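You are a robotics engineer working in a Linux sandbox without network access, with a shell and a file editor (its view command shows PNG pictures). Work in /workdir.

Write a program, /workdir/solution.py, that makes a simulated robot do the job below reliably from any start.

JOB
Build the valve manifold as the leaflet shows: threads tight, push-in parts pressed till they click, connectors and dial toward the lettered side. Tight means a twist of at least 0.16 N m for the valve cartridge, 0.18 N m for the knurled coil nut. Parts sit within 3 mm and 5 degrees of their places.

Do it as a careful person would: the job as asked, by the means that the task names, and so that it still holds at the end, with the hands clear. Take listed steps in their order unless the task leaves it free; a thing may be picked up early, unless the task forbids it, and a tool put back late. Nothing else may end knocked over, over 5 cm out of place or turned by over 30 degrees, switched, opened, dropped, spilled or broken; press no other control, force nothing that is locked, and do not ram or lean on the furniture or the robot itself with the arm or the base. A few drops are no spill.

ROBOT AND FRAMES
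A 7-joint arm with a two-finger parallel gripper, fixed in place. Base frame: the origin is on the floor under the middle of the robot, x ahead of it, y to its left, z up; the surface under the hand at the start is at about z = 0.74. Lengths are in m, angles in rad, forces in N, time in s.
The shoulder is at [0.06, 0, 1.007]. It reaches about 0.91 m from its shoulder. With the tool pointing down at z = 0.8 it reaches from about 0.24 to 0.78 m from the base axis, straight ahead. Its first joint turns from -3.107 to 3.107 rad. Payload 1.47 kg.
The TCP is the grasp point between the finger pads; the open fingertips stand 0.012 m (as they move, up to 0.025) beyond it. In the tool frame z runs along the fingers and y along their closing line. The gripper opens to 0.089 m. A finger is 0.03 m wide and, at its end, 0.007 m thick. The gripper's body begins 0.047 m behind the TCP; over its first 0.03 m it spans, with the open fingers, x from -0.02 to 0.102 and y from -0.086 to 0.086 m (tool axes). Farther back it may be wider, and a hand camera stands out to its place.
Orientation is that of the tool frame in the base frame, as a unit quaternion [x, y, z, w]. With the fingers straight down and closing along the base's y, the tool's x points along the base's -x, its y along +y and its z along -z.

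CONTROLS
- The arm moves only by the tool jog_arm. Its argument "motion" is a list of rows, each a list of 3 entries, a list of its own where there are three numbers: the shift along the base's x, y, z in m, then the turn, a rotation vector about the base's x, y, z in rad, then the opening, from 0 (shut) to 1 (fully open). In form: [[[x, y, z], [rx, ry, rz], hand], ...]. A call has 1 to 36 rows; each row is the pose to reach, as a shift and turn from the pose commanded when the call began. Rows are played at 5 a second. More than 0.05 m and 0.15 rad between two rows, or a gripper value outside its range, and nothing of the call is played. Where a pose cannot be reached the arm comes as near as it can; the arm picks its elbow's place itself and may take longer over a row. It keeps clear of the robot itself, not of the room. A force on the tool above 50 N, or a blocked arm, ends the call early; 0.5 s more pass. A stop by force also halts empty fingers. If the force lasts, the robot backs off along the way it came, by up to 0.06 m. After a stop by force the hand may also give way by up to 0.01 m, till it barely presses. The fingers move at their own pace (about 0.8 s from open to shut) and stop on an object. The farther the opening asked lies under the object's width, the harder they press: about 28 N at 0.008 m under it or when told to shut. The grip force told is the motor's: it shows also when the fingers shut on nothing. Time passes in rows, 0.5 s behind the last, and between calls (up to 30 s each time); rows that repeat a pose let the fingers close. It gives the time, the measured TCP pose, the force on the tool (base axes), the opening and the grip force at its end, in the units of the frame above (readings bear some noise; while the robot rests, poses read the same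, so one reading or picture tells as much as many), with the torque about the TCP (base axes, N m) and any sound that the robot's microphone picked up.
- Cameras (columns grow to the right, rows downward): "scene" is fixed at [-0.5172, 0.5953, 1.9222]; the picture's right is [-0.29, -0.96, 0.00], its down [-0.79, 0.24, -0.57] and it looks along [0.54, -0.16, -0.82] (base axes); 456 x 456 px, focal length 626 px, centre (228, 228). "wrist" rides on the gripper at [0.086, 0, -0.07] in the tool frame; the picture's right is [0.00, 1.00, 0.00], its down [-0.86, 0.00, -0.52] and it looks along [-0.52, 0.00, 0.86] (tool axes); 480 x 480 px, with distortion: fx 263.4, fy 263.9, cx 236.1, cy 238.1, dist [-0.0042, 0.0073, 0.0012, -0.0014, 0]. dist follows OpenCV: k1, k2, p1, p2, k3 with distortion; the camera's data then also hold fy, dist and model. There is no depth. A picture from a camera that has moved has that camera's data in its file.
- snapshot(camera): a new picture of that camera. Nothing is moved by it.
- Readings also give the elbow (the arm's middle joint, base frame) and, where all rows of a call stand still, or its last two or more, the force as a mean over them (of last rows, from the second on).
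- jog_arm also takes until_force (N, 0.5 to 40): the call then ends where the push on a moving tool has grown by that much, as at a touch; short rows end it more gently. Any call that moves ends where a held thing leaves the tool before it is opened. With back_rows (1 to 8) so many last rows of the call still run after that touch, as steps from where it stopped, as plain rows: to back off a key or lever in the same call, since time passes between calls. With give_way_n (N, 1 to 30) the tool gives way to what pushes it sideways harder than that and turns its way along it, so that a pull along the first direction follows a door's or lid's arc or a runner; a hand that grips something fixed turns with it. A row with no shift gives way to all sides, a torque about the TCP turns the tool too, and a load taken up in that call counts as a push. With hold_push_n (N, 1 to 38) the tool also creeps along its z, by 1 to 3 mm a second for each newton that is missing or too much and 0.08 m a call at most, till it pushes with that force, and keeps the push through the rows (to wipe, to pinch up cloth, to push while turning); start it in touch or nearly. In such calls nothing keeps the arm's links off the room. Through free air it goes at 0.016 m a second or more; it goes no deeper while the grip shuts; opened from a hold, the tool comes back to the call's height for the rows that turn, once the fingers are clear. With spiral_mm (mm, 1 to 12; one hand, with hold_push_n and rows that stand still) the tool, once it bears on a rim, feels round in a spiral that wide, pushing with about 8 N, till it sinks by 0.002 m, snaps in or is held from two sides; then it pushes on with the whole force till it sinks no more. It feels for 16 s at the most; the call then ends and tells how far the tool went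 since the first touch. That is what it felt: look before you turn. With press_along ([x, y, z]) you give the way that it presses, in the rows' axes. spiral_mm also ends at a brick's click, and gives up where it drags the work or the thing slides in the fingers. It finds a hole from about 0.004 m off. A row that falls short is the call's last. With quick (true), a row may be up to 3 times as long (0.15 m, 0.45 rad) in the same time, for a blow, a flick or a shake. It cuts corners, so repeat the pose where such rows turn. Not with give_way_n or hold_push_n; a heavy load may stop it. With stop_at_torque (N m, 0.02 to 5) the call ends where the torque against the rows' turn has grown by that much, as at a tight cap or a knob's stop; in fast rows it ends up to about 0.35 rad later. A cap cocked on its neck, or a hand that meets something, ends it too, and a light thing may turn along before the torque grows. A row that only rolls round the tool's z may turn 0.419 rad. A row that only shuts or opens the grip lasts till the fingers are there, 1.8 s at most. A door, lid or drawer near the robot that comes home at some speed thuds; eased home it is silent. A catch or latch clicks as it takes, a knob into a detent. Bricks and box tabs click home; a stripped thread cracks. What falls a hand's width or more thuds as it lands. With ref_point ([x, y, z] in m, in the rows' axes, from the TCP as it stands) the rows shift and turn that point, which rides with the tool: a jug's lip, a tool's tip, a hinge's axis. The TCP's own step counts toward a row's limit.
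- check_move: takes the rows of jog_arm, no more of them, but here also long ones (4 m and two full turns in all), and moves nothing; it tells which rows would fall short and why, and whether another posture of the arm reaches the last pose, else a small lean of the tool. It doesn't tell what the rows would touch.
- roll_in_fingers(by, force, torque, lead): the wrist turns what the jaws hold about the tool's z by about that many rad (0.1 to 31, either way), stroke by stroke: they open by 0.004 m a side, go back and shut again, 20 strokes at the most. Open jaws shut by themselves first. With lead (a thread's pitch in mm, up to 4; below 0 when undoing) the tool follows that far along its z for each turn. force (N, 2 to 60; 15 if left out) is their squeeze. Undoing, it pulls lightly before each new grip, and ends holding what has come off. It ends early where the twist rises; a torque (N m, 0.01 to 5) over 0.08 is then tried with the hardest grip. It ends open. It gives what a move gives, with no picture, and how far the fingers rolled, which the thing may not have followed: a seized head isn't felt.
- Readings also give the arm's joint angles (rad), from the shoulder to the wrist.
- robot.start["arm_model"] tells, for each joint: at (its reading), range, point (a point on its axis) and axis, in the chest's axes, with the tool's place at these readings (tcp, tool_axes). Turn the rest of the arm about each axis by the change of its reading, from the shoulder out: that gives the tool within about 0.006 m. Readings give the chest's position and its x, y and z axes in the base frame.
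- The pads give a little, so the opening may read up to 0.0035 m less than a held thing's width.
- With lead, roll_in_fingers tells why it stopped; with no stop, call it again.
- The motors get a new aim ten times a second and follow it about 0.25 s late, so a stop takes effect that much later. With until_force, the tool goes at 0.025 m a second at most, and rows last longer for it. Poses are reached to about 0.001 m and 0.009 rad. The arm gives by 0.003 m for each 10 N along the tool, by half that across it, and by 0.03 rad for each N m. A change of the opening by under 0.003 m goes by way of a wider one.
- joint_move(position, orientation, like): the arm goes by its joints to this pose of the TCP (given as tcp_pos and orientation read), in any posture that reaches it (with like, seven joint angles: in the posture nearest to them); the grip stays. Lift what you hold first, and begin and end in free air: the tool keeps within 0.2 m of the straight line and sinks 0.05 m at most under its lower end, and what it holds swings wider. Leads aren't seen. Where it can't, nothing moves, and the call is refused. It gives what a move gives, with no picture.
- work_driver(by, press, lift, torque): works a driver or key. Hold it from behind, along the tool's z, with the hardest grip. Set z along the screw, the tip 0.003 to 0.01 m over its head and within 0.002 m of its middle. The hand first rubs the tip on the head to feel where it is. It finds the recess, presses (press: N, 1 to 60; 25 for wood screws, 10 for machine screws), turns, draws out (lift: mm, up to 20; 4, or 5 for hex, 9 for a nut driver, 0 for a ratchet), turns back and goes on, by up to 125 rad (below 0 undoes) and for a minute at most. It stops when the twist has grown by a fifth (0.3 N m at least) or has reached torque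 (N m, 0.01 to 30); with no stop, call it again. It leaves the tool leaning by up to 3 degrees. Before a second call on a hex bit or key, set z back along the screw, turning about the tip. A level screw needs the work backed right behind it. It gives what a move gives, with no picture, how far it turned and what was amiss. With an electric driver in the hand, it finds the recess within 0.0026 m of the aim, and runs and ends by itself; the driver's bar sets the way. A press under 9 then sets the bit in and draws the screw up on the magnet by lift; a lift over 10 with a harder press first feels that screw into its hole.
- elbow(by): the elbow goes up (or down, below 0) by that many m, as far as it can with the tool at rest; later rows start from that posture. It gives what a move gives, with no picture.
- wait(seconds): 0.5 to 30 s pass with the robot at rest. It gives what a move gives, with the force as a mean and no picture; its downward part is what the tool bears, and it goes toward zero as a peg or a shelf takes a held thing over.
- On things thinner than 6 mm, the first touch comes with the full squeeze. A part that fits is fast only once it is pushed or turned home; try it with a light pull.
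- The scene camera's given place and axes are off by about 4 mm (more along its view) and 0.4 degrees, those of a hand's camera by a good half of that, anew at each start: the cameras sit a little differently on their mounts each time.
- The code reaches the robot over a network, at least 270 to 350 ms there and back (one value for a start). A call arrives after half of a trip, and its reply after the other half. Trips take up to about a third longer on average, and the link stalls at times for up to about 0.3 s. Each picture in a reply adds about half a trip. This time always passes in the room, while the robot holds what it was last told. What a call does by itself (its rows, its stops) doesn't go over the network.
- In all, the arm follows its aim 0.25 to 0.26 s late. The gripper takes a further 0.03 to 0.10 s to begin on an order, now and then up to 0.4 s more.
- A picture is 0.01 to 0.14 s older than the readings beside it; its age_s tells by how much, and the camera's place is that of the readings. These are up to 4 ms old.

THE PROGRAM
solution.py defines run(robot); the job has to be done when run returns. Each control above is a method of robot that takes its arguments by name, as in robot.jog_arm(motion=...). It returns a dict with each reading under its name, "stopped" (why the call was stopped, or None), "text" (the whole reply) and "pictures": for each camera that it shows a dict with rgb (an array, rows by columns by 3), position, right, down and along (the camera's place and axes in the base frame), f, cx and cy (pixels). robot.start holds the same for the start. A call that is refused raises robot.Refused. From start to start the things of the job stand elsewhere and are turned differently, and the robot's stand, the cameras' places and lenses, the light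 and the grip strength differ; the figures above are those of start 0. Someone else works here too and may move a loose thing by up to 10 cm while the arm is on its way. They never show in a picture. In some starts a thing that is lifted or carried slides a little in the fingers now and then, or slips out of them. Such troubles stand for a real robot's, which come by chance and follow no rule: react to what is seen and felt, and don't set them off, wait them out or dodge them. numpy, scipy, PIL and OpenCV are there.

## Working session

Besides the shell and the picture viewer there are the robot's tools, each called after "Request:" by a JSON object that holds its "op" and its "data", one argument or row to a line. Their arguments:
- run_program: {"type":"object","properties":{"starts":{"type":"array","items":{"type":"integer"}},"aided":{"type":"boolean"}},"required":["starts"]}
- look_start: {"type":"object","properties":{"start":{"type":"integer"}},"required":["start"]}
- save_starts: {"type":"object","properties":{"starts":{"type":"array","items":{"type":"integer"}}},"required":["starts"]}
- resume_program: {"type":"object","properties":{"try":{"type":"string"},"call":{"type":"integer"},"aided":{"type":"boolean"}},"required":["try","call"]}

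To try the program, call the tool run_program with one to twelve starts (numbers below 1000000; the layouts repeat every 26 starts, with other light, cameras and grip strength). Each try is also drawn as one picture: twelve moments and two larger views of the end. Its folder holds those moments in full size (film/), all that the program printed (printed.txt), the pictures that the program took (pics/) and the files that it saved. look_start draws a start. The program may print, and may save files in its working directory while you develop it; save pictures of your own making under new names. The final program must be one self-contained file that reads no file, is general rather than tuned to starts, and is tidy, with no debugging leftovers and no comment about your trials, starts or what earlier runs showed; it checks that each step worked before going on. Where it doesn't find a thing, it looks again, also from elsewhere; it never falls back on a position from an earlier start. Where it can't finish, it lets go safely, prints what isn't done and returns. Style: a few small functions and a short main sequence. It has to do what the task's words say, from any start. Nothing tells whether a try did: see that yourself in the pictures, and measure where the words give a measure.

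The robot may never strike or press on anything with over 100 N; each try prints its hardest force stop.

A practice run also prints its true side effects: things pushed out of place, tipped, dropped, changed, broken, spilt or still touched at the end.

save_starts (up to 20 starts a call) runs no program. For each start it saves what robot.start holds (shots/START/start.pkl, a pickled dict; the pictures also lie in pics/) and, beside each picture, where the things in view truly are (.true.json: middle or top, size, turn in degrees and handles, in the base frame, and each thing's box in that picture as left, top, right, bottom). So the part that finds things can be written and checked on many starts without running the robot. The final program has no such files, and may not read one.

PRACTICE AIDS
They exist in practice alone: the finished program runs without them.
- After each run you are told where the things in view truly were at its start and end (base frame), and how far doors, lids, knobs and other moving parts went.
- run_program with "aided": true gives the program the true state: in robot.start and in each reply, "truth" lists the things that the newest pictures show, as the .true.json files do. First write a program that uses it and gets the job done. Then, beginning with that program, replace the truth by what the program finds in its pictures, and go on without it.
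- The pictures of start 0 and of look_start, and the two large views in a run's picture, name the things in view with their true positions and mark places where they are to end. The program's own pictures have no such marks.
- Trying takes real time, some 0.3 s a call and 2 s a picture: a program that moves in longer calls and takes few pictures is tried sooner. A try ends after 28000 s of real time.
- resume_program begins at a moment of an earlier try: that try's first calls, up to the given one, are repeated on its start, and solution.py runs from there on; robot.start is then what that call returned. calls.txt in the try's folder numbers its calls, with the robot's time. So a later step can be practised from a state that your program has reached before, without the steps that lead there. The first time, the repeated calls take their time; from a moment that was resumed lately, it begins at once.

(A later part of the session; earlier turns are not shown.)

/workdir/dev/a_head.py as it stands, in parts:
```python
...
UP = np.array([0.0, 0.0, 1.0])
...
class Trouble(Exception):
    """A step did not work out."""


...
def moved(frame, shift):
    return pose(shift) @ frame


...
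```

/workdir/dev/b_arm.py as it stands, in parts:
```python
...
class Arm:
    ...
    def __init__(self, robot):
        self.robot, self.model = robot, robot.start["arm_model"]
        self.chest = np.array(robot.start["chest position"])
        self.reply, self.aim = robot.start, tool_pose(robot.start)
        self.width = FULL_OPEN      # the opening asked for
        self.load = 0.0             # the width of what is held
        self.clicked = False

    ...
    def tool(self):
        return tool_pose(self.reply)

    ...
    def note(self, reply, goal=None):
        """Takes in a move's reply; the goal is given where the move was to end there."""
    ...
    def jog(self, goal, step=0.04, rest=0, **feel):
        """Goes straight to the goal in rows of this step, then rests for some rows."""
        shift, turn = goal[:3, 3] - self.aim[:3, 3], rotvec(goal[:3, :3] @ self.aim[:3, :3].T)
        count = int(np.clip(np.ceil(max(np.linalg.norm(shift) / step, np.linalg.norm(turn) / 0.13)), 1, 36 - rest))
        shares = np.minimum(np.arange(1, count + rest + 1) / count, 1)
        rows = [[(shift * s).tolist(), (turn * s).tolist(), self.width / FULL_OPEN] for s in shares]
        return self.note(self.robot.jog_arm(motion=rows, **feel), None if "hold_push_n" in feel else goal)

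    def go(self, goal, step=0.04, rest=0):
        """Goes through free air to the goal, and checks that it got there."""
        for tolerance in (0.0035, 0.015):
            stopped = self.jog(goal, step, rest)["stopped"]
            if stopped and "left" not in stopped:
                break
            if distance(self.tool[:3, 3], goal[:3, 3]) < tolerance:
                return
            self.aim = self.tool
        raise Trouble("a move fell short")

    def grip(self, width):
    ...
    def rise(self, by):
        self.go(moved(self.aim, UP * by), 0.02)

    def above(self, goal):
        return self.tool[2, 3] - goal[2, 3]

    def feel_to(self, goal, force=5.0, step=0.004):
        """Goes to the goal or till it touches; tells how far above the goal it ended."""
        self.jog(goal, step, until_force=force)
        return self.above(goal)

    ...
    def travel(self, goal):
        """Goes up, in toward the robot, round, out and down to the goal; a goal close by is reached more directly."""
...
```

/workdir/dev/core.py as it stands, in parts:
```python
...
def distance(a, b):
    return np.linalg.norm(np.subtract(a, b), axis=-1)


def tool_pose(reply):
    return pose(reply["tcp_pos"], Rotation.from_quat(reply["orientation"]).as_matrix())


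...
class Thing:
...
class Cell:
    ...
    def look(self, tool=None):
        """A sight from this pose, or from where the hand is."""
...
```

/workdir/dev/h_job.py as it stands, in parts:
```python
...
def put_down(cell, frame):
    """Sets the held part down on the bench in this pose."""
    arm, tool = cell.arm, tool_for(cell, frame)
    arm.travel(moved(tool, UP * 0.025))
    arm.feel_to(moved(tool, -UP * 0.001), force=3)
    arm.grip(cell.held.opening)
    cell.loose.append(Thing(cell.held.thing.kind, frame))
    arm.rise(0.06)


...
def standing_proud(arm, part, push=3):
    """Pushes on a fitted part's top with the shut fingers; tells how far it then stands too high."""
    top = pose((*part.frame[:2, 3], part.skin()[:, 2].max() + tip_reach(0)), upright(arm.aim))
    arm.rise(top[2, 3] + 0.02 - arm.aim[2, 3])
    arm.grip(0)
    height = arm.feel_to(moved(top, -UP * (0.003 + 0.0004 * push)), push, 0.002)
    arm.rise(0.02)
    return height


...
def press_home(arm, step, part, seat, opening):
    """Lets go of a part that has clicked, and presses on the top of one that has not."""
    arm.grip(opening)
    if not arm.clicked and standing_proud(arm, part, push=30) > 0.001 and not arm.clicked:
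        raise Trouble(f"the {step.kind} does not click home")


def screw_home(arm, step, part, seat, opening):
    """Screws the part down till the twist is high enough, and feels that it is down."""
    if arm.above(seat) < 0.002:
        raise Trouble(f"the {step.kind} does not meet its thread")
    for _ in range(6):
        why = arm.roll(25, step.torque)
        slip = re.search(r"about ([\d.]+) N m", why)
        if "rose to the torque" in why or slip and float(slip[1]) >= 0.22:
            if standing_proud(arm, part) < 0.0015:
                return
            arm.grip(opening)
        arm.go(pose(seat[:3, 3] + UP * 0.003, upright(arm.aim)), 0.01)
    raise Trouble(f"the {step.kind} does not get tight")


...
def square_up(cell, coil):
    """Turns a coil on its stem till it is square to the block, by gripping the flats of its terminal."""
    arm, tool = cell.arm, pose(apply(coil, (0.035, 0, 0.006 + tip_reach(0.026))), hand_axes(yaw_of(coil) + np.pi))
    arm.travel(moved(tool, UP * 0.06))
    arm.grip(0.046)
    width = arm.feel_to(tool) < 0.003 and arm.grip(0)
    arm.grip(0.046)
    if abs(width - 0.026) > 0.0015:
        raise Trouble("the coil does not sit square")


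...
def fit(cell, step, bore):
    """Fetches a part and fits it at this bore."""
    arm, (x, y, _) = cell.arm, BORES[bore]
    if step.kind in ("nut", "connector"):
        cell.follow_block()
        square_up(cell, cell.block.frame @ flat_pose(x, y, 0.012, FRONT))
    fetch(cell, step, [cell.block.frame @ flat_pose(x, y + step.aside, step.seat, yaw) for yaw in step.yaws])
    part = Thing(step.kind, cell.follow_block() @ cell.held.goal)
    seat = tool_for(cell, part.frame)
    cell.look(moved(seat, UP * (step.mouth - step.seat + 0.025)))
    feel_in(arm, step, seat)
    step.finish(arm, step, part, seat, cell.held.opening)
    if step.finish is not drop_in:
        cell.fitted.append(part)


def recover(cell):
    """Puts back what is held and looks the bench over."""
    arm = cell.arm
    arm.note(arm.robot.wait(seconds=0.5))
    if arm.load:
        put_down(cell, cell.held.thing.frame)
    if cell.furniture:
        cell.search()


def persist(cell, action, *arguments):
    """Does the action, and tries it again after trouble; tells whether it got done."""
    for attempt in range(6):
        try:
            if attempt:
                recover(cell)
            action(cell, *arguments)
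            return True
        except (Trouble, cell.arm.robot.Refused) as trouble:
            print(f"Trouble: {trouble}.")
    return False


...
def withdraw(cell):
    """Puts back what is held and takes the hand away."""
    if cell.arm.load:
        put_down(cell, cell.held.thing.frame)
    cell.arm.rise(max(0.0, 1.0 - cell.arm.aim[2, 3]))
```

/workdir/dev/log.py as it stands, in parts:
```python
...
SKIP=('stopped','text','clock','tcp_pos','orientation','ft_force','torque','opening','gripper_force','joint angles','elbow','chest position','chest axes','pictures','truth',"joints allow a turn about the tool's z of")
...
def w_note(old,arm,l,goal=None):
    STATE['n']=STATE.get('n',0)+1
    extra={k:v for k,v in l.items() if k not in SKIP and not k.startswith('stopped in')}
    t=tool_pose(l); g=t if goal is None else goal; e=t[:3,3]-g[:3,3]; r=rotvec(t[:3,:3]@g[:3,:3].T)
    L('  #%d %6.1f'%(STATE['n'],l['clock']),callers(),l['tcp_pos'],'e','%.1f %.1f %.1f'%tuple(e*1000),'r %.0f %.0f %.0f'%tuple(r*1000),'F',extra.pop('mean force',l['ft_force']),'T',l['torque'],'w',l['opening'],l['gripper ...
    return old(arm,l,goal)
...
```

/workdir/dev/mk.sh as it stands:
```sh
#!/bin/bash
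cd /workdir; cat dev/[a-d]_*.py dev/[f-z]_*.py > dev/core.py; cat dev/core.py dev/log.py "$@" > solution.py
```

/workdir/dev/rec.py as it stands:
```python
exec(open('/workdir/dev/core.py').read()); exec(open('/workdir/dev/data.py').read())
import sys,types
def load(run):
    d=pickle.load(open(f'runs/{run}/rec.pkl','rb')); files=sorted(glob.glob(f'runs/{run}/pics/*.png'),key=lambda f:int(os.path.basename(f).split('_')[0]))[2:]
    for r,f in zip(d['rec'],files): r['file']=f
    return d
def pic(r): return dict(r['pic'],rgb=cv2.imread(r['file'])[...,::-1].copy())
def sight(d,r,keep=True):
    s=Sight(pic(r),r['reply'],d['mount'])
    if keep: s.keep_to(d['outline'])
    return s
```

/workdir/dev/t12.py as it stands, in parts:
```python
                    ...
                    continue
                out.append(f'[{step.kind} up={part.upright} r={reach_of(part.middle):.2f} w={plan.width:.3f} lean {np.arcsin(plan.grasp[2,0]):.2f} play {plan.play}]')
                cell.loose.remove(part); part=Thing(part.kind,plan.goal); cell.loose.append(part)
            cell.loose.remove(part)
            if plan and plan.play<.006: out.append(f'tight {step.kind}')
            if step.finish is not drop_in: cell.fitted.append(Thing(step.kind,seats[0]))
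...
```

```bash
cd /workdir; cat > dev/lg.sh <<'E'
#!/bin/bash
# lg.sh run from to
awk -v a=$2 -v b=$3 '/^  #/{n=substr($1,2)+0} n>=a&&n<=b' /workdir/runs/$1/log.txt | sed -e 's/ r [-0-9]* [-0-9]* [-0-9]* F/ F/; s/T \[[^]]*\] //; s/the force on the tool changed by as much as was asked/FORCE/; s/stopped in row/row/; s/jog<//; s/go<through<//' | cut -c1-${4:-210}
E
chmod +x dev/lg.sh; dev/lg.sh 017_start110 64 72; dev/lg.sh 017_start112 32 40; grep -h "^BLOCK" runs/017_*/log.txt | cut -c1-150 | head -40
```

```text
  #64 picture look<inspect<find<fetch
INSPECT strainer(0.5047 0.2819 0.749 yaw 55 tilt 0) 2 -> strainer(0.5050 0.2819 0.749 yaw -14 tilt 0) true [0.504, 0.282, 0.749] yaw 179.0 tilt 0 err 1.0 -0.1
PICK strainer(0.5050 0.2819 0.749 yaw -14 tilt 0) width 0.016399999999999998 play 0.006 lean 0.00 to strainer(0.3757 0.4214 0.784 yaw 15 tilt 0)
  #65  130.8 grip<pick<fetch [0.5064, 0.2809, 0.8592] e 1.7 -1.0 0.2 F [-0.17, 0.23, -0.02] w 0.032 0.0  
  #66  132.2 travel [0.5069, 0.2813, 0.9311] e 2.2 -0.6 1.1 F [-0.6, 0.6, -0.4] w 0.032 0.1  
  #67  133.8 swing<travel<look<pick [0.5045, 0.2822, 0.9304] e -0.5 0.3 0.4 F [0.2, -0.3, -0.4] w 0.032 0.0  
  #68  135.4 travel [0.5046, 0.2811, 0.8335] e -0.4 -0.8 -0.5 F [-0.2, -0.7, -0.1] w 0.032 0.1  
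  #69 picture look<pick<fetch<fit
  #70  140.1 feel_to<pick<fetch [0.5042, 0.2815, 0.7741] e -0.8 -0.4 0.1 F [0.1, -0.5, -0.1] w 0.032 0.1  
  #71  141.5 grip<pick<fetch [0.5041, 0.2815, 0.7743] e -0.9 -0.4 0.3 F [0.1, 0.06, -0.18] w 0.0 21.4  
  #72  142.9 grip<pick<fetch [0.5041, 0.2815, 0.7743] e -0.9 -0.4 0.3 F [-0.02, -0.14, 0.13] w 0.0318 0.1  
TROUBLE the part does not come with the fingers
  #32 picture look<inspect<find<fetch
INSPECT strainer(0.3753 0.2394 0.749 yaw 0 tilt 0) 2 -> strainer(0.3752 0.2397 0.749 yaw 48 tilt 0) true [0.376, 0.24, 0.749] yaw 31.0 tilt 0 err -0.8 -0.3
PICK strainer(0.3752 0.2397 0.749 yaw 48 tilt 0) width 0.016399999999999998 play 0.006 lean 0.00 to strainer(0.3568 0.4391 0.784 yaw 75 tilt 0)
  #33   83.3 grip<pick<fetch [0.375, 0.2408, 0.8579] e -0.3 1.4 -1.1 F [-0.02, 0.18, 0.04] w 0.0317 0.1  
  #34   84.5 travel [0.3746, 0.2387, 0.9271] e -0.7 -0.7 -2.9 F [0.3, 0.5, -1.8] w 0.0317 0.0  
  #35   87.9 swing<travel<look<pick [0.3758, 0.2396, 0.9301] e 0.6 -0.1 0.1 F [0.0, 0.3, -0.5] w 0.0317 0.1  
  #36   89.5 travel [0.3749, 0.2389, 0.8336] e -0.3 -0.8 -0.4 F [0.7, -0.3, -0.1] w 0.0317 0.1  
  #37 picture look<pick<fetch<fit
  #38   94.3 feel_to<pick<fetch [0.3751, 0.2393, 0.7739] e -0.1 -0.4 -0.1 F [0.0, 0.1, -0.3] w 0.0317 0.0  
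  #39   95.8 grip<pick<fetch [0.375, 0.2395, 0.7739] e -0.2 -0.2 -0.1 F [-0.08, 0.12, 0.07] w 0.0 22.1  
  #40   97.2 grip<pick<fetch [0.375, 0.2395, 0.7739] e -0.2 -0.2 -0.1 F [0.21, -0.21, -0.33] w 0.032 0.1  
TROUBLE the part does not come with the fingers
BLOCK moved -0.1 0.1 0.06 block(0.3220 0.4347 0.761 yaw -45 tilt 0) 
BLOCK moved 0.1 -0.3 -0.12 block(0.3219 0.4344 0.761 yaw -45 tilt 0) 
BLOCK moved 0.4 0.4 0.06 block(0.3225 0.4344 0.761 yaw -45 tilt 0) 
BLOCK moved -0.3 -0.7 0.14 block(0.3217 0.4342 0.761 yaw -45 tilt 0) 
BLOCK moved 0.1 -0.2 -0.12 block(0.3217 0.4339 0.761 yaw -45 tilt 0) 
BLOCK moved -0.1 0.3 0.12 block(0.3218 0.4342 0.761 yaw -45 tilt 0) 
BLOCK moved 0.2 -0.1 -0.04 block(0.3219 0.4341 0.761 yaw -45 tilt 0) 
BLOCK moved 0.1 0.0 -0.09 block(0.3220 0.4340 0.761 yaw -45 tilt 0) 
BLOCK moved 0.2 0.2 0.09 block(0.4852 0.0297 0.761 yaw -90 tilt 0) 
BLOCK moved 0.1 -0.1 0.01 block(0.4851 0.0296 0.761 yaw -90 tilt 0) 
BLOCK moved -0.2 -0.3 -0.10 block(0.4848 0.0297 0.761 yaw -90 tilt 0) 
BLOCK moved -0.2 0.1 -0.07 block(0.4852 0.0803 0.761 yaw -90 tilt 0) 
BLOCK moved 0.0 -0.3 0.01 block(0.4849 0.0803 0.761 yaw -90 tilt 0) 
BLOCK moved 0.1 0.2 -0.06 block(0.4851 0.0802 0.761 yaw -90 tilt 0) 
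BLOCK moved 0.1 -0.1 -0.05 block(0.4850 0.0800 0.761 yaw -90 tilt 0) 
BLOCK moved 0.2 0.1 0.07 block(0.4852 0.0799 0.761 yaw -90 tilt 0) 
BLOCK moved 0.1 -0.1 0.04 block(0.5846 0.0804 0.761 yaw -90 tilt 0) 
BLOCK moved -0.2 0.0 -0.05 block(0.5846 0.0805 0.761 yaw -90 tilt 0) 
BLOCK moved 0.1 -0.0 -0.04 block(0.5845 0.0804 0.761 yaw -90 tilt 0) 
BLOCK moved -0.1 -0.2 0.15 block(0.5844 0.0806 0.761 yaw -90 tilt 0) 
BLOCK moved -0.1 0.0 -0.10 block(0.5844 0.0807 0.761 yaw -90 tilt 0) 
BLOCK moved 0.2 0.1 0.10 block(0.5845 0.0805 0.761 yaw -90 tilt 0) 
BLOCK moved -0.1 -0.1 0.04 block(0.5844 0.0806 0.761 yaw -90 tilt 0) 
BLOCK moved -0.4 0.2 0.05 block(0.3573 0.4002 0.761 yaw -45 tilt 0) 
BLOCK moved 0.3 0.2 -0.09 block(0.3577 0.4001 0.761 yaw -45 tilt 0) 
BLOCK moved -0.3 -0.3 0.05 block(0.3573 0.4001 0.761 yaw -45 tilt 0) 
BLOCK moved 0.1 -0.0 0.19 block(0.3573 0.4000 0.761 yaw -45 tilt 0) 
BLOCK moved 4.7 -13.5 4.86 block(0.3490 0.3891 0.761 yaw -40 tilt 0) 
BLOCK moved 0.0 -0.3 0.00 block(0.3920 0.3639 0.761 yaw -45 tilt 0) 
BLOCK moved -0.3 0.1 -0.03 block(0.3919 0.3642 0.761 yaw -45 tilt 0) 
BLOCK moved 0.2 0.0 0.04 block(0.3920 0.3641 0.761 yaw -45 tilt 0) 
BLOCK moved 0.1 -0.5 0.07 block(0.3918 0.3636 0.761 yaw -45 tilt 0) 
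BLOCK moved -0.2 0.3 -0.05 block(0.3918 0.3640 0.761 yaw -45 tilt 0) 
BLOCK moved -0.2 0.2 0.04 block(0.3918 0.3643 0.761 yaw -45 tilt 0) 
BLOCK moved 7.7 -14.2 5.00 block(0.3850 0.3508 0.761 yaw -40 tilt 0) 
```

```bash
cd /workdir; for r in 104 106 107 109 110 112; do echo $r; grep -hE "^FIT|feel_in" runs/017_start$r/log.txt | head -16 | sed -e 's/ r [-0-9]* [-0-9]* [-0-9]* F/ F/; s/T \[[^]]*\] //; s/the force on the tool changed by as much as was asked/FORCE/; s/stopped in row/row/; s/jog<//' | cut -c1-200 | awk '/FIT/{n++} n<=3'; done
```

```text
104
FIT strainer 5
  #46  114.1 feel_to<feel_in<fit [0.2856, 0.51, 0.82] e -0.8 0.7 -0.2 F [0.1, -0.8, -0.8] w 0.0169 27.8  
  #47  115.6 feel_to<feel_in<fit [0.2867, 0.5089, 0.8091] e -0.5 0.2 -0.1 F [-0.4, 0.3, 0.5] w 0.0169 28.0  
FIT strainer 6
  #73  162.3 feel_to<feel_in<fit [0.34, 0.4559, 0.8208] e -0.3 0.3 0.5 F [0.7, -0.4, 0.0] w 0.0154 27.9  
  #74  163.8 feel_to<feel_in<fit [0.3402, 0.4555, 0.811] e -0.5 0.2 1.7 F [-0.8, 1.7, 0.9] w 0.0154 28.3  
FIT cartridge 5
  #128  266.0 feel_to<feel_in<fit [0.2868, 0.5087, 0.8294] e -0.1 -0.3 -0.5 F [-0.4, -0.8, -1.6] w 0.026 27.7  
  #129  268.1 feel_to<feel_in<fit [0.286, 0.5088, 0.8146] e -1.1 -0.5 4.7 F [-0.1, 0.6, -2.8] w 0.026 27.8 row 6: FORCE 
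106
FIT strainer 5
  #68  148.9 feel_to<feel_in<fit [0.5127, 0.1074, 0.82] e -0.2 -0.4 -0.2 F [0.7, 0.3, 0.5] w 0.0169 27.8  
  #69  150.3 feel_to<feel_in<fit [0.5135, 0.1082, 0.81] e 0.4 -0.1 0.8 F [0.3, 1.3, 0.0] w 0.0169 28.6  
FIT strainer 6
  #96  194.8 feel_to<feel_in<fit [0.5132, 0.0314, 0.8198] e 0.1 -0.3 -0.1 F [-0.2, 0.0, 0.2] w 0.0158 28.4  
  #97  196.2 feel_to<feel_in<fit [0.5128, 0.0326, 0.8089] e -0.3 0.5 -0.0 F [0.0, 0.5, -0.4] w 0.0158 27.8  
FIT cartridge 5
  #123  243.6 feel_to<feel_in<fit [0.5121, 0.1078, 0.8314] e 0.3 0.2 0.4 F [-0.1, -0.4, -0.4] w 0.0261 27.9  
  #124  245.7 feel_to<feel_in<fit [0.5113, 0.1078, 0.8157] e -0.3 0.4 4.7 F [-0.3, 0.4, 0.3] w 0.0261 27.9 row 6: FORCE 
107
FIT strainer 5
  #46  106.8 feel_to<feel_in<fit [0.5135, 0.1583, 0.8196] e -0.3 -0.2 -0.5 F [0.4, -0.7, 0.5] w 0.0168 28.1  
  #47  108.3 feel_to<feel_in<fit [0.5143, 0.1587, 0.8095] e 0.2 0.1 0.4 F [-0.2, -0.5, 0.3] w 0.0168 28.1  
FIT strainer 6
  #73  152.4 feel_to<feel_in<fit [0.5128, 0.0833, 0.819] e -0.1 1.0 -0.1 F [0.3, 0.1, 0.7] w 0.0169 28.3  
  #74  153.8 feel_to<feel_in<fit [0.5125, 0.0818, 0.8089] e -0.4 0.5 0.8 F [1.9, -0.3, -0.9] w 0.0169 27.4  
FIT cartridge 5
  #100  203.3 feel_to<feel_in<fit [0.5126, 0.1581, 0.8305] e -0.8 -0.1 -0.1 F [0.4, -0.2, -0.2] w 0.026 27.6  
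  #101  205.5 feel_to<feel_in<fit [0.5136, 0.158, 0.8153] e -0.6 -0.3 4.7 F [-0.2, -0.5, 0.4] w 0.026 28.0 row 6: FORCE 
109
FIT strainer 5
  #49  106.6 feel_to<feel_in<fit [0.6134, 0.1578, 0.8208] e 1.3 -0.5 0.3 F [-0.6, 0.0, 0.0] w 0.0162 25.5  
  #50  108.1 feel_to<feel_in<fit [0.611, 0.1585, 0.8088] e 0.2 -0.4 -0.7 F [-0.4, 0.2, 0.0] w 0.0162 26.1  
FIT strainer 6
  #82  158.8 feel_to<feel_in<fit [0.6126, 0.0822, 0.8208] e 0.2 -0.3 0.1 F [-0.1, 0.7, 0.0] w 0.0159 25.9  
  #83  160.2 feel_to<feel_in<fit [0.612, 0.0818, 0.8093] e -0.1 -1.0 -0.4 F [-0.3, 0.0, 1.1] w 0.0159 25.5  
FIT cartridge 5
  #135  250.9 feel_to<feel_in<fit [0.6129, 0.1592, 0.8305] e 0.2 0.8 0.2 F [0.8, -1.5, -1.4] w 0.0257 25.5  
  #136  252.2 feel_to<feel_in<fit [0.6128, 0.1585, 0.8287] e 0.4 0.8 18.4 F [0.4, -1.1, -0.6] w 0.0257 25.6 row 2: FORCE 
  #137  253.8 feel_to<sink<feel_in [0.6128, 0.1585, 0.8287] e 0.0 0.0 18.4 F [-0.2, 0.2, -0.6] w 0.0257 25.6 row 4: FORCE 
  #138  257.1 feel_in<fit [0.612, 0.158, 0.8188] e 0.0 0.0 0.0 F [-2.42, -1.1, 3.99] w 0.0257 25.2 row 4: it sank and bears again, or is held from two sides {'the tool went since the first touch': [-0
110
FIT strainer 5
  #52  109.5 feel_to<feel_in<fit [0.3222, 0.475, 0.8188] e 0.4 -0.0 -0.5 F [0.3, 0.4, -0.1] w 0.0166 27.0  
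  #53  110.9 feel_to<feel_in<fit [0.3211, 0.4752, 0.8085] e -0.3 0.1 0.2 F [-0.3, 0.6, -1.3] w 0.0166 27.0  
FIT strainer 6
FIT strainer 6
  #111  235.7 feel_to<feel_in<fit [0.3758, 0.4212, 0.8196] e -0.3 -0.1 -0.5 F [0.1, -0.1, 0.9] w 0.0153 26.7  
  #112  237.1 feel_to<feel_in<fit [0.3762, 0.421, 0.8086] e -0.1 -0.3 -0.5 F [-0.1, 0.1, -1.0] w 0.0153 26.5  
112
FIT strainer 5
FIT strainer 5
  #82  192.2 feel_to<feel_in<fit [0.3544, 0.4356, 0.8177] e -2.2 -3.2 -1.9 F [0.2, -0.1, -0.7] w 0.0154 28.1  
  #83  193.4 feel_to<feel_in<fit [0.3554, 0.4373, 0.8151] e -3.4 -4.8 6.5 F [0.5, 0.0, -0.2] w 0.0154 27.5 row 3: FORCE 
  #84  195.1 feel_to<sink<feel_in [0.3562, 0.4386, 0.8109] e 0.8 1.3 2.3 F [2.2, 2.9, 0.2] w 0.0154 27.9  
  #85  196.1 feel_to<sink<feel_in [0.3564, 0.4385, 0.8093] e 0.2 -0.1 0.7 F [0.7, -0.1, 0.3] w 0.0154 27.6  
FIT strainer 6
  #114  243.6 feel_to<feel_in<fit [0.4142, 0.387, 0.8172] e 1.9 -0.4 -0.4 F [0.1, -0.7, -0.6] w 0.0156 28.6  
  #115  245.0 feel_to<feel_in<fit [0.4117, 0.3866, 0.8076] e 1.3 -1.2 1.0 F [1.2, 0.1, 1.2] w 0.0156 28.2  
```

```bash
cd /workdir; awk '/^  #/{n=substr($1,2)+0} n>=70&&n<=85' runs/017_start112/log.txt | cut -c1-250; sed -n 76,84p runs/017_start112/calls.txt | cut -c1-200; dev/lg.sh 017_start109 128 140 330
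```

```text
  #70  172.2 jog<go<through<travel [0.3795, 0.1823, 0.8355] e 0.3 -0.0 1.5 r -1 4 -3 F [0.6, -0.1, -0.5] T [-0.01, 0.01, 0.02] w 0.032 0.1  
  #71 picture look<pick<fetch<fit
  #72  176.9 jog<feel_to<pick<fetch [0.3795, 0.1831, 0.774] e 0.1 0.7 0.0 r -0 2 -3 F [0.5, -0.1, -0.2] T [-0.01, 0.03, 0.01] w 0.032 0.0  
  #73  178.3 jog<grip<pick<fetch [0.3791, 0.1829, 0.7736] e -0.3 0.5 -0.4 r -0 2 -3 F [-0.2, -0.21, 0.05] T [0.0, 0.02, 0.0] w 0.0154 27.5  
  #74  179.9 jog<feel_to<pick<fetch [0.3793, 0.1826, 0.7891] e -0.1 0.2 0.1 r -0 2 -3 F [0.3, 0.1, -0.2] T [0.02, 0.01, 0.01] w 0.0154 0.1  
  #75  181.5 jog<go<through<travel [0.379, 0.1813, 0.9306] e -0.4 -1.1 0.6 r -1 4 -3 F [0.7, -0.8, -0.4] T [0.02, -0.01, -0.03] w 0.0154 27.9  
  #76  183.7 swing<travel<look<look_over [0.3589, 0.3295, 0.9322] e 0.6 -0.7 0.2 r 1 -2 2 F [-0.8, -0.2, 0.3] T [-0.01, -0.01, 0.03] w 0.0154 28.2  
  #77 picture look<look_over<look_at_block<follow_block
BLOCK moved 0.0 -0.3 0.00 block(0.3920 0.3639 0.761 yaw -45 tilt 0) 
  #78  185.9 jog<go<through<travel [0.3583, 0.4396, 0.9291] e 1.7 0.8 -0.9 r 2 1 2 F [-0.5, 0.0, -1.0] T [-0.02, 0.0, -0.02] w 0.0154 28.4  
  #79  188.2 jog<go<through<travel [0.3592, 0.4413, 0.8416] e 2.6 2.5 1.0 r 2 1 2 F [0.0, -0.2, 1.0] T [0.0, 0.0, -0.03] w 0.0154 27.8  
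  #80  189.4 jog<go<through<travel [0.3559, 0.4383, 0.8402] e -0.7 -0.5 -0.4 r 2 1 2 F [0.5, -0.2, -0.3] T [-0.01, -0.01, 0.04] w 0.0154 28.1  
  #81 picture look<fit
  #82  192.2 jog<feel_to<feel_in<fit [0.3544, 0.4356, 0.8177] e -2.2 -3.2 -1.9 r 2 1 -0 F [0.2, -0.1, -0.7] T [0.0, -0.01, -0.01] w 0.0154 28.1  
  #83  193.4 jog<feel_to<feel_in<fit [0.3554, 0.4373, 0.8151] e -3.4 -4.8 6.5 r 2 1 2 F [0.5, 0.0, -0.2] T [-0.01, 0.04, 0.0] w 0.0154 27.5 stopped in row 3: the force on the tool changed by as much as was asked 
  #84  195.1 jog<feel_to<sink<feel_in [0.3562, 0.4386, 0.8109] e 0.8 1.3 2.3 r 5 -4 -0 F [2.2, 2.9, 0.2] T [0.06, -0.07, -0.01] w 0.0154 27.9  
  #85  196.1 jog<feel_to<sink<feel_in [0.3564, 0.4385, 0.8093] e 0.2 -0.1 0.7 r -1 -3 -2 F [0.7, -0.1, 0.3] T [-0.03, -0.05, -0.02] w 0.0154 27.6  
76 183.7 s joint_move
77 184.0 s snapshot
78 185.9 s jog_arm
79 188.2 s jog_arm
80 189.4 s jog_arm
81 189.7 s snapshot
82 192.2 s jog_arm
83 193.4 s jog_arm
84 195.1 s jog_arm
  #128  241.1 feel_to<pick<fetch [0.5595, -0.1788, 0.7984] e 0.2 0.4 -1.0 F [-0.3, -0.2, -1.6] w 0.0257 25.9  
  #129  242.8 travel [0.5566, -0.1796, 0.9311] e -2.7 -0.4 1.1 F [0.6, -0.5, -1.4] w 0.0257 26.2  
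  #130  244.6 swing<travel<look<look_over [0.5364, 0.081, 0.9323] e -0.2 0.5 0.3 F [0.6, 0.4, -1.8] w 0.0257 25.3  
  #131 picture look<look_over<look_at_block<follow_block
BLOCK moved 0.1 -0.0 -0.04 block(0.5845 0.0804 0.761 yaw -90 tilt 0) 
  #132  246.8 travel [0.6117, 0.1575, 0.93] e -1.0 -0.9 0.0 F [0.2, -0.1, -0.6] w 0.0257 25.8  
  #133  248.2 travel [0.6135, 0.1579, 0.8504] e 0.8 -0.5 -0.9 F [0.0, -0.2, -2.2] w 0.0257 25.6  
  #134 picture look<fit
  #135  250.9 feel_to<feel_in<fit [0.6129, 0.1592, 0.8305] e 0.2 0.8 0.2 F [0.8, -1.5, -1.4] w 0.0257 25.5  
  #136  252.2 feel_to<feel_in<fit [0.6128, 0.1585, 0.8287] e 0.4 0.8 18.4 F [0.4, -1.1, -0.6] w 0.0257 25.6 row 2: FORCE 
  #137  253.8 feel_to<sink<feel_in [0.6128, 0.1585, 0.8287] e 0.0 0.0 18.4 F [-0.2, 0.2, -0.6] w 0.0257 25.6 row 4: FORCE 
  #138  257.1 feel_in<fit [0.612, 0.158, 0.8188] e 0.0 0.0 0.0 F [-2.42, -1.1, 3.99] w 0.0257 25.2 row 4: it sank and bears again, or is held from two sides {'the tool went since the first touch': [-0.0009, -0.0006, -0.0098]}
  #139  327.8 roll<screw_home<fit [0.6131, 0.1587, 0.8153] e 0.0 0.0 0.0 F [0.25, -0.09, -0.09] w 0.0404 0.0 the twist at the wrist rose to the torque asked for {'fingers rolled': 18.169, 'strokes': 8}
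  #140  329.4 go<rise<standing_proud [0.6123, 0.1575, 0.8863] e -0.8 -1.2 0.0 F [-0.5, 0.8, -0.3] w 0.0404 0.0  
```

```bash
cd /workdir; cat > dev/t16.py <<'E'
exec(open('/workdir/dev/rec.py').read())
for run in sys.argv[1:]:
    d=load(run); print(run,end=': ')
    for r in d['rec']:
        if r['truth'] and r['who']=='look<fit':
            k=r['step'][0]; t=tool_pose(r['reply']); th=Thing(k,t@np.linalg.inv(r['hold']))
            c=[u for u in r['truth'] if u['name'].endswith(k)]
            if c:
                u=min(c,key=lambda u:distance(u['centre'],th.middle)); e=1000*(u['centre']-th.middle)@t[:3,:3]
                if abs(e).max()>1.2 or u['tilt']>1: print(f"#{r['n']}",k[:5],e.round(1),'tilt',u['tilt'],end='; ')
                else: print('.',end='')
    print()
E
python dev/t16.py $(cd runs; ls -d 017*); grep -h "left\|thud" runs/017_*/log.txt | sed -e 's/ r [-0-9]* [-0-9]* [-0-9]* F/ F/; s/T \[[^]]*\] //' | cut -c1-220
```

```text
017_start104: ...
017_start106: ..#122 cartr [ 1.2 -0.2 -0.3] tilt 0; 
017_start107: ...
017_start109: .#81 strai [-0.  -0.7 -2.1] tilt 0; #134 cartr [1.6 0.2 4.1] tilt 0; #496 cartr [-6.4 -1.6 28.1] tilt 0; 
017_start110: #51 strai [-1.2 -0.   0.1] tilt 0; .#166 cartr [-0.1 -0.1  3.2] tilt 0; 
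017_start112: ...#321 cartr [30.5  0.1 -9.7] tilt 72; 
  #266  683.8 jog<go<through<travel [0.4152, 0.3205, 0.9381] e 0.1 0.2 0.2 F [-0.5, 0.0, -0.6] w 0.0172 25.6  {'heard': 'thud, thud, thud', 'stops so far': 1}
  #510 1372.6 jog<go<screw_home<fit [0.6119, 0.1592, 0.8191] e 0.2 0.6 5.5 F [-1.2, -0.7, 2.9] w 0.0224 1.0 stopped in row 1: the held thing left the tool {'stops so far': '2, the hardest at 52 N'}
  #312  785.1 jog<grip<pick<fetch [-0.0543, 0.64, 0.769] e -3.1 0.7 7.0 F [-1.43, -1.84, 7.3] w 0.0292 27.1 stopped in row 1: the held thing left the tool 
```

```bash
cd /workdir; grep -E "feel_to<pick" runs/017_*/log.txt | awk '{for(i=1;i<=NF;i++) if($i=="w" && $(i+1)<0.028) print $1,$2,$(i+1),$(i+2)}' | sed 's/runs.017_start//; s/.log.txt://' | tr '\n' ';'; echo; dev/lg.sh 017_start107 240 253; dev/lg.sh 017_start110 498 507
```

```text
104 #39 0.0169 27.9;104 #66 0.0154 28.0;104 #97 0.0262 27.9;104 #121 0.026 28.0;104 #233 0.0142 27.9;104 #257 0.0258 27.7;104 #301 0.0257 28.2;104 #344 0.0259 28.0;104 #387 0.026 27.8;104 #431 0.026 27.6;106 #39 0.0165 28.2;106 #61 0.0169 27.7;106 #89 0.0158 27.5;106 #116 0.0261 27.5;107 #39 0.0168 27.7;107 #66 0.0169 27.6;107 #93 0.026 28.1;107 #175 0.0259 27.8;107 #199 0.0257 28.6;107 #245 0.0257 27.6;109 #41 0.0162 26.0;109 #74 0.0159 25.8;109 #105 0.0257 25.3;109 #128 0.0257 25.9;109 #216 0.0263 26.1;109 #265 0.0172 26.0;109 #296 0.0135 26.0;109 #319 0.014 25.8;109 #343 0.026 25.7;109 #392 0.0137 26.4;109 #416 0.0142 25.0;109 #440 0.0261 25.9;109 #489 0.0261 25.9;110 #44 0.0166 26.8;110 #104 0.0153 27.4;110 #136 0.0259 26.9;110 #160 0.0259 26.7;110 #246 0.026 27.1;110 #390 0.0142 27.2;110 #414 0.0262 27.0;110 #481 0.0142 26.7;110 #505 0.0142 27.1;112 #74 0.0154 0.1;112 #106 0.0156 28.2;112 #134 0.026 27.7;112 #221 0.0259 28.2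;112 #265 0.026 27.5;112 #314 0.0261 27.9;112 #407 0.0141 28.1;112 #432 0.0261 27.6;
  #240  627.7 travel [0.4794, -0.4194, 0.9294] e 0.2 0.0 -0.6 F [-0.3, 0.0, 1.4] w 0.0407 0.1  {'stops so far': '1, the hardest at 56 N'}
  #241  629.4 travel [0.4798, -0.4187, 0.8438] e 0.6 0.7 -0.6 F [-0.8, 0.0, 0.1] w 0.0407 0.0  {'stops so far': '1, the hardest at 56 N'}
  #242 picture look<pick<fetch<fit
  #243  634.3 feel_to<pick<fetch [0.4795, -0.4188, 0.7838] e 0.1 0.2 -0.6 F [-0.3, -0.1, 0.8] w 0.0407 0.1  {'stops so far': '1, the hardest at 56 N'}
  #244  635.8 grip<pick<fetch [0.4795, -0.419, 0.7842] e 0.1 -0.0 -0.2 F [-0.24, -0.32, 0.08] w 0.0257 27.6  {'stops so far': '1, the hardest at 56 N'}
  #245  637.4 feel_to<pick<fetch [0.4787, -0.4198, 0.7994] e -0.7 -0.8 0.0 F [0.6, 0.3, -0.8] w 0.0257 27.6  {'stops so far': '1, the hardest at 56 N'}
  #246  639.2 travel [0.479, -0.4179, 0.929] e -0.4 1.1 -1.0 F [0.0, 0.1, -1.3] w 0.0257 29.0  {'stops so far': '1, the hardest at 56 N'}
  #247  641.6 swing<travel<look<look_over [0.5347, -0.1405, 0.9463] e 0.9 -0.5 -0.2 F [0.5, 0.4, -0.7] w 0.0257 28.2  {'stops so far': '1, the hardest at 56 N'}
  #248  643.1 swing<travel<look<look_over [0.4366, 0.0809, 0.9314] e -0.4 0.8 -0.6 F [-0.4, 0.6, -1.0] w 0.0257 27.6  {'stops so far': '1, the hardest at 56 N'}
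  #249 picture look<look_over<look_at_block<follow_block
BLOCK moved 0.2 0.1 0.07 block(0.4852 0.0799 0.761 yaw -90 tilt 0) 
  #250  645.8 swing<travel<look<fit [0.5143, 0.1582, 0.9299] e 1.0 0.3 -0.1 F [-0.1, -0.5, -0.8] w 0.0257 28.2  {'stops so far': '1, the hardest at 56 N'}
  #251  647.3 travel [0.5227, 0.1636, 0.8673] e 9.4 5.7 16.1 F [6.6, 6.0, 19.1] w 0.0255 27.5  {'stops so far': '1, the hardest at 56 N'}
  #252  648.5 travel [0.5073, 0.1564, 0.8365] e -6.0 -1.5 -14.7 F [4.0, 5.8, 1.4] w 0.0169 27.7  {'stops so far': '1, the hardest at 56 N'}
TROUBLE the part slipped out of the fingers
  #253  649.9 recover [0.5075, 0.1562, 0.8365] e 0.0 0.0 0.0 F [3.17, 5.07, 3.0] w 0.0169 28.1  {'stops so far': '1, the hardest at 56 N'}
  #498 1188.0 grip<pick<fetch [0.459, 0.0809, 0.8869] e -1.0 0.9 -1.1 F [0.2, -0.11, 0.06] w 0.0411 0.0  {'stops so far': 1}
  #499 1189.2 travel [0.4599, 0.0814, 0.9294] e -0.1 1.4 -0.6 F [-0.3, -0.2, -0.3] w 0.0411 0.0  {'stops so far': 1}
  #500 1190.4 travel [0.4603, 0.081, 0.9302] e 0.1 0.1 0.2 F [0.5, 0.1, 0.3] w 0.0411 0.0  {'stops so far': 1}
  #501 1192.0 travel [0.4601, 0.0799, 0.8449] e -0.1 -1.0 0.5 F [-0.5, -0.5, -0.2] w 0.0411 0.0  {'stops so far': 1}
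  #502 picture look<pick<fetch<fit
  #503 1196.9 feel_to<pick<fetch [0.4599, 0.0812, 0.7846] e -0.1 0.3 0.2 F [-0.5, 0.9, -0.5] w 0.0411 0.0  {'stops so far': 1}
  #504 1198.3 grip<pick<fetch [0.4599, 0.0811, 0.7848] e -0.1 0.2 0.4 F [0.11, -0.03, 0.33] w 0.0259 27.1  {'stops so far': 1}
  #505 1199.9 feel_to<pick<fetch [0.4601, 0.0812, 0.7992] e 0.1 0.3 -0.2 F [1.3, 0.0, -2.3] w 0.0142 27.1  {'stops so far': 1}
  #506 1201.5 travel [0.4612, 0.0801, 0.9311] e 1.2 -0.8 1.1 F [-0.1, -0.1, -2.0] w 0.0135 26.9  {'stops so far': 1}
TROUBLE the part slipped out of the fingers
  #507 1202.8 recover [0.4616, 0.0802, 0.931] e 0.0 0.0 0.0 F [0.14, -0.05, -1.31] w 0.0135 26.9  {'stops so far': 1}
```

```bash
cd /workdir; for r in runs/017_* runs/015_*; do echo $r $(ls $r/pics/*.png | wc -l) $(stat -c %y $r/solution.py | cut -c12-19) $(stat -c %y $r/log.txt | cut -c12-19) $(stat -c %y $r/film.png | cut -c12-19) $(ls -tr $r/pics/*.png | head -3 | tail -1 | xargs stat -c %y | cut -c12-19); done; du -sh runs; df -h /workdir | tail -1; grep -h "^DONE\|^SURVEY" runs/015_start13/log.txt | cut -c1-40 | tr '\n' ';'
```

```text
runs/017_start104 93 19:36:36 20:05:38 00:00:00 00:00:00
runs/017_start106 82 19:37:02 19:59:28 00:00:00 00:00:00
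runs/017_start107 136 19:36:37 20:21:38 00:00:00 00:00:00
runs/017_start109 132 19:36:59 20:15:07 00:00:00 00:00:00
runs/017_start110 152 19:36:37 20:19:39 00:00:00 00:00:00
runs/017_start112 108 19:36:37 20:06:23 00:00:00 00:00:00
runs/015_start13 101 18:09:41 18:44:37 00:00:00 00:00:00
runs/015_start18 71 18:09:41 18:31:29 00:00:00 00:00:00
runs/015_start2 79 18:09:41 18:32:43 00:00:00 00:00:00
runs/015_start4 72 18:09:40 18:29:41 00:00:00 00:00:00
579M	runs
/dev/vda        252G  2.2G   80G   3% /
SURVEY cpu 33 [ 1.   0.4 -1.9  0.3 -0.6 ;DONE strainer 5 cpu 2.6;DONE strainer 6 cpu 2.8;DONE cartridge 5 cpu 3.1;DONE cartridge 6 cpu 7.7;DONE poppet 3 cpu 2.9;DONE poppet 4 cpu 2.8;DONE bung 3 cpu 2.6;DONE bung 4 cpu 2.5;DONE stopper 0 cpu 2.4;DONE stopper 1 cpu 6.1;DONE stopper 2 cpu 8.1;DONE coil 5 cpu 3.4;DONE coil 6 cpu 3.5;DONE nut 5 cpu 2.5;DONE nut 6 cpu 2.3;DONE connector 5 cpu 2.5;DONE connector 6 cpu 2.6;DONE gauge 7 cpu 2.7;
```

```bash
cd /workdir; cat > dev/ed.py <<'E'
def sub(path, old, new):
    path='/workdir/dev/'+path
    s=open(path).read(); assert s.count(old)==1,(path,old,s.count(old)); open(path,'w').write(s.replace(old,new))
E
python - <<'E'
exec(open('/workdir/dev/ed.py').read())
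sub('a_head.py','''    """A step did not work out."""
''','''    """A step did not work out, and can be tried again."""


class Jam(Exception):
    """A part is stuck short of its seat."""
''')
sub('b_arm.py','''        for tolerance in (0.0035, 0.015):
            stopped = self.jog(goal, step, rest)["stopped"]
            if stopped and "left" not in stopped:
                break
            if distance(self.tool[:3, 3], goal[:3, 3]) < tolerance:
                return
            self.aim = self.tool
        raise Trouble("a move fell short")
''','''        if "left" in (self.jog(goal, step, rest)["stopped"] or ""):
            self.jog(goal, step, rest)
        if self.reply["stopped"] or distance(self.tool[:3, 3], goal[:3, 3]) > 0.012:
            raise Trouble("a move fell short")
''')
sub('b_arm.py','''            self.load = 0.0
            raise Trouble("the part slipped out of the fingers")''','''            self.load = reply["opening"] if reply["opening"] > 0.005 else 0.0
            raise Trouble("the part slipped in the fingers")''')
sub('b_arm.py','''    def feel_to(self, goal, force=5.0, step=0.004):''','''    def feel_to(self, goal, force=5.0, step=0.005):''')
sub('h_job.py','''    arm.travel(moved(tool, UP * 0.025))
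    arm.feel_to(moved(tool, -UP * 0.001), force=3)
''','''    arm.travel(moved(tool, UP * 0.06))
    arm.feel_to(moved(tool, -UP * 0.001), force=3)
''')
sub('h_job.py','''    height = arm.feel_to(moved(top, -UP * (0.003 + 0.0004 * push)), push, 0.002)
    arm.rise(0.02)
    return height
''','''    arm.feel_to(moved(top, -UP * (0.004 + 0.0004 * push)), push, 0.003)
    height = arm.above(top)
    arm.rise(0.02)
    if height < -0.003:
        raise Trouble(f"the {part.kind} has fallen off")
    return height
''')
sub('h_job.py','''raise Trouble(f"the {step.kind} does not click home")''','''raise Jam(f"the {step.kind} does not click home")''')
sub('h_job.py','''raise Trouble(f"the {step.kind} does not get tight")''','''raise Jam(f"the {step.kind} does not get tight")''')
sub('h_job.py','''    arm = cell.arm
    arm.note(arm.robot.wait(seconds=0.5))
    if arm.load:
        put_down''','''    if cell.arm.load:
        put_down''')
sub('h_job.py','''        except (Trouble, cell.arm.robot.Refused) as trouble:
            print(f"Trouble: {trouble}.")
''','''        except (Trouble, Jam, cell.arm.robot.Refused) as trouble:
            print(f"Trouble: {trouble}.")
            if isinstance(trouble, Jam):
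                break
''')
sub('h_job.py','''    cell.look(moved(seat, UP * (step.mouth - step.seat + 0.025)))
''','''    cell.look(moved(seat, UP * (step.mouth - step.seat + 0.04)))
''')
sub('log.py',"""    extra={k:v for k,v in l.items() if k not in SKIP and not k.startswith('stopped in')}""","""    extra={k:v for k,v in l.items() if k not in SKIP and not k.startswith(('stopped in','stops so'))}""")
E
dev/mk.sh; cat dev/t13.py; sed -i 's/lean {np.arcsin(plan.grasp\[2,0\]):.2f} play {plan.play}/lean {np.arcsin(plan.grasp[2,0]):.2f} play {(plan.opening-plan.width-.003)\/2:.3f}/; s/if plan and plan.play<.006/if plan and plan.opening-plan.width<.012/' dev/t12.py; OMP_NUM_THREADS=1 python dev/t13.py 0 8
```

```text
exec(open('/workdir/dev/core.py').read()); exec(open('/workdir/dev/data.py').read())
import sys
def top(things,o,size=500,centre=(.3,.3),span=1.3):
    im=np.full((size,size,3),255,np.uint8); P=lambda p:(np.c_[-(p[:,1]-centre[1]),-(p[:,0]-centre[0])]/span*size+size/2).astype(np.int32)
    cv2.polylines(im,[P(o)],True,(200,100,0)); 
    for t in things:
        for s in t.shape.solids: cv2.polylines(im,[cv2.convexHull(P(apply(t.frame,s[1])))],True,(0,0,0))
        cv2.putText(im,t.kind[:4],tuple(map(int,P(t.middle[None])[0]+[4,-4])),0,.33,(0,0,255))
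    cv2.circle(im,tuple(map(int,P(SHOULDER[None])[0])),5,(0,150,0),-1)
    return im
if __name__=='__main__':
    ims=[]
    for k in map(int,sys.argv[1:]):
        o,W,F=pickle.load(open(f'tmp/world{k}.pkl','rb')); ims.append(top([Thing(*t) for t in W+F],o))
    cv2.imwrite('tmp/a.png',tile(ims,3)[...,::-1])
```

```bash
cd /workdir; sed -i 's/tile(ims,3)/tile(ims,min(3,len(ims)))/; s/size=500/size=700/' dev/t13.py; OMP_NUM_THREADS=1 python dev/t13.py 0 8; python - <<'E'
import pickle,numpy as np
np.set_printoptions(precision=3,suppress=True)
for k in (0,8):
    o,W,F=pickle.load(open(f'/workdir/tmp/world{k}.pkl','rb'))
    for kind,f in W+F:
        if kind in('connector','gauge','leaflet','rack','bung'): print(k,kind,f[:3,3],np.degrees(np.arctan2(-f[0,1],f[1,1])).round(),f[:3,2])
s=pickle.load(open('/workdir/tmp/sets.pkl','rb'))
m=s[0][1]['start']['arm_model']; print(m)
E
```

```text
0 rack [0.199 0.588 0.74 ] 135.0 [0. 0. 1.]
0 leaflet [0.515 0.616 0.741] -48.0 [0. 0. 1.]
0 gauge [0.309 0.64  0.74 ] -64.0 [0. 0. 1.]
0 bung [0.234 0.361 0.74 ] 24.0 [0. 0. 1.]
0 connector [0.612 0.093 0.74 ] 80.0 [0. 0. 1.]
0 connector [0.761 0.469 0.74 ] 35.0 [0. 0. 1.]
0 bung [0.198 0.465 0.74 ] 12.0 [0. 0. 1.]
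8 rack [0.092 0.601 0.74 ] 133.0 [0. 0. 1.]
8 leaflet [0.485 0.561 0.741] -39.0 [0. 0. 1.]
8 connector [0.345 0.213 0.74 ] -162.0 [0. 0. 1.]
8 gauge [0.2   0.615 0.75 ] -60.0 [-0.501  0.865  0.   ]
8 connector [0.408 0.087 0.74 ] 91.0 [0. 0. 1.]
8 bung [0.263 0.27  0.74 ] 70.0 [0. 0. 1.]
8 bung [0.046 0.484 0.74 ] 43.0 [0. 0. 1.]
{'at': [0.79168, 0.04695, 0.02426, 1.63258, -0.00122, 1.46206, -2.32565], 'range': [[-3.05433, 3.05433], [-2.02458, 2.05949], [-3.05433, 3.05433], [-0.05236, 3.15905], [-3.05433, 3.05433], [-1.65806, 3.10669], [-3.05433, 3.05433]], 'point': [[0.06, 0.0, 0.0], [0.06, 0.0, 0.0], [0.0696, 0.0098, 0.2927], [0.1056, 0.048, 0.2902], [0.3447, 0.302, 0.3301], [0.3447, 0.302, 0.3301], [0.3967, 0.3574, 0.2331]], 'axis': [[0.0, 0.0, 1.0], [-0.7116, 0.7026, 0.0], [0.0329, 0.0333, 0.9989], [-0.7283, 0.6852, 0.0011], [0.6811, 0.7241, -0.1084], [-0.7284, 0.6851, -0.0001], [0.0001, 0.0, -1.0]], 'slides': [False, False, False, False, False, False, False], 'tcp': [0.3968, 0.3574, 0.0833], 'tool_axes': [[-1.0, 0.0, -0.0001], [0.0, 1.0, 0.0], [0.0001, 0.0, -1.0]]}
```

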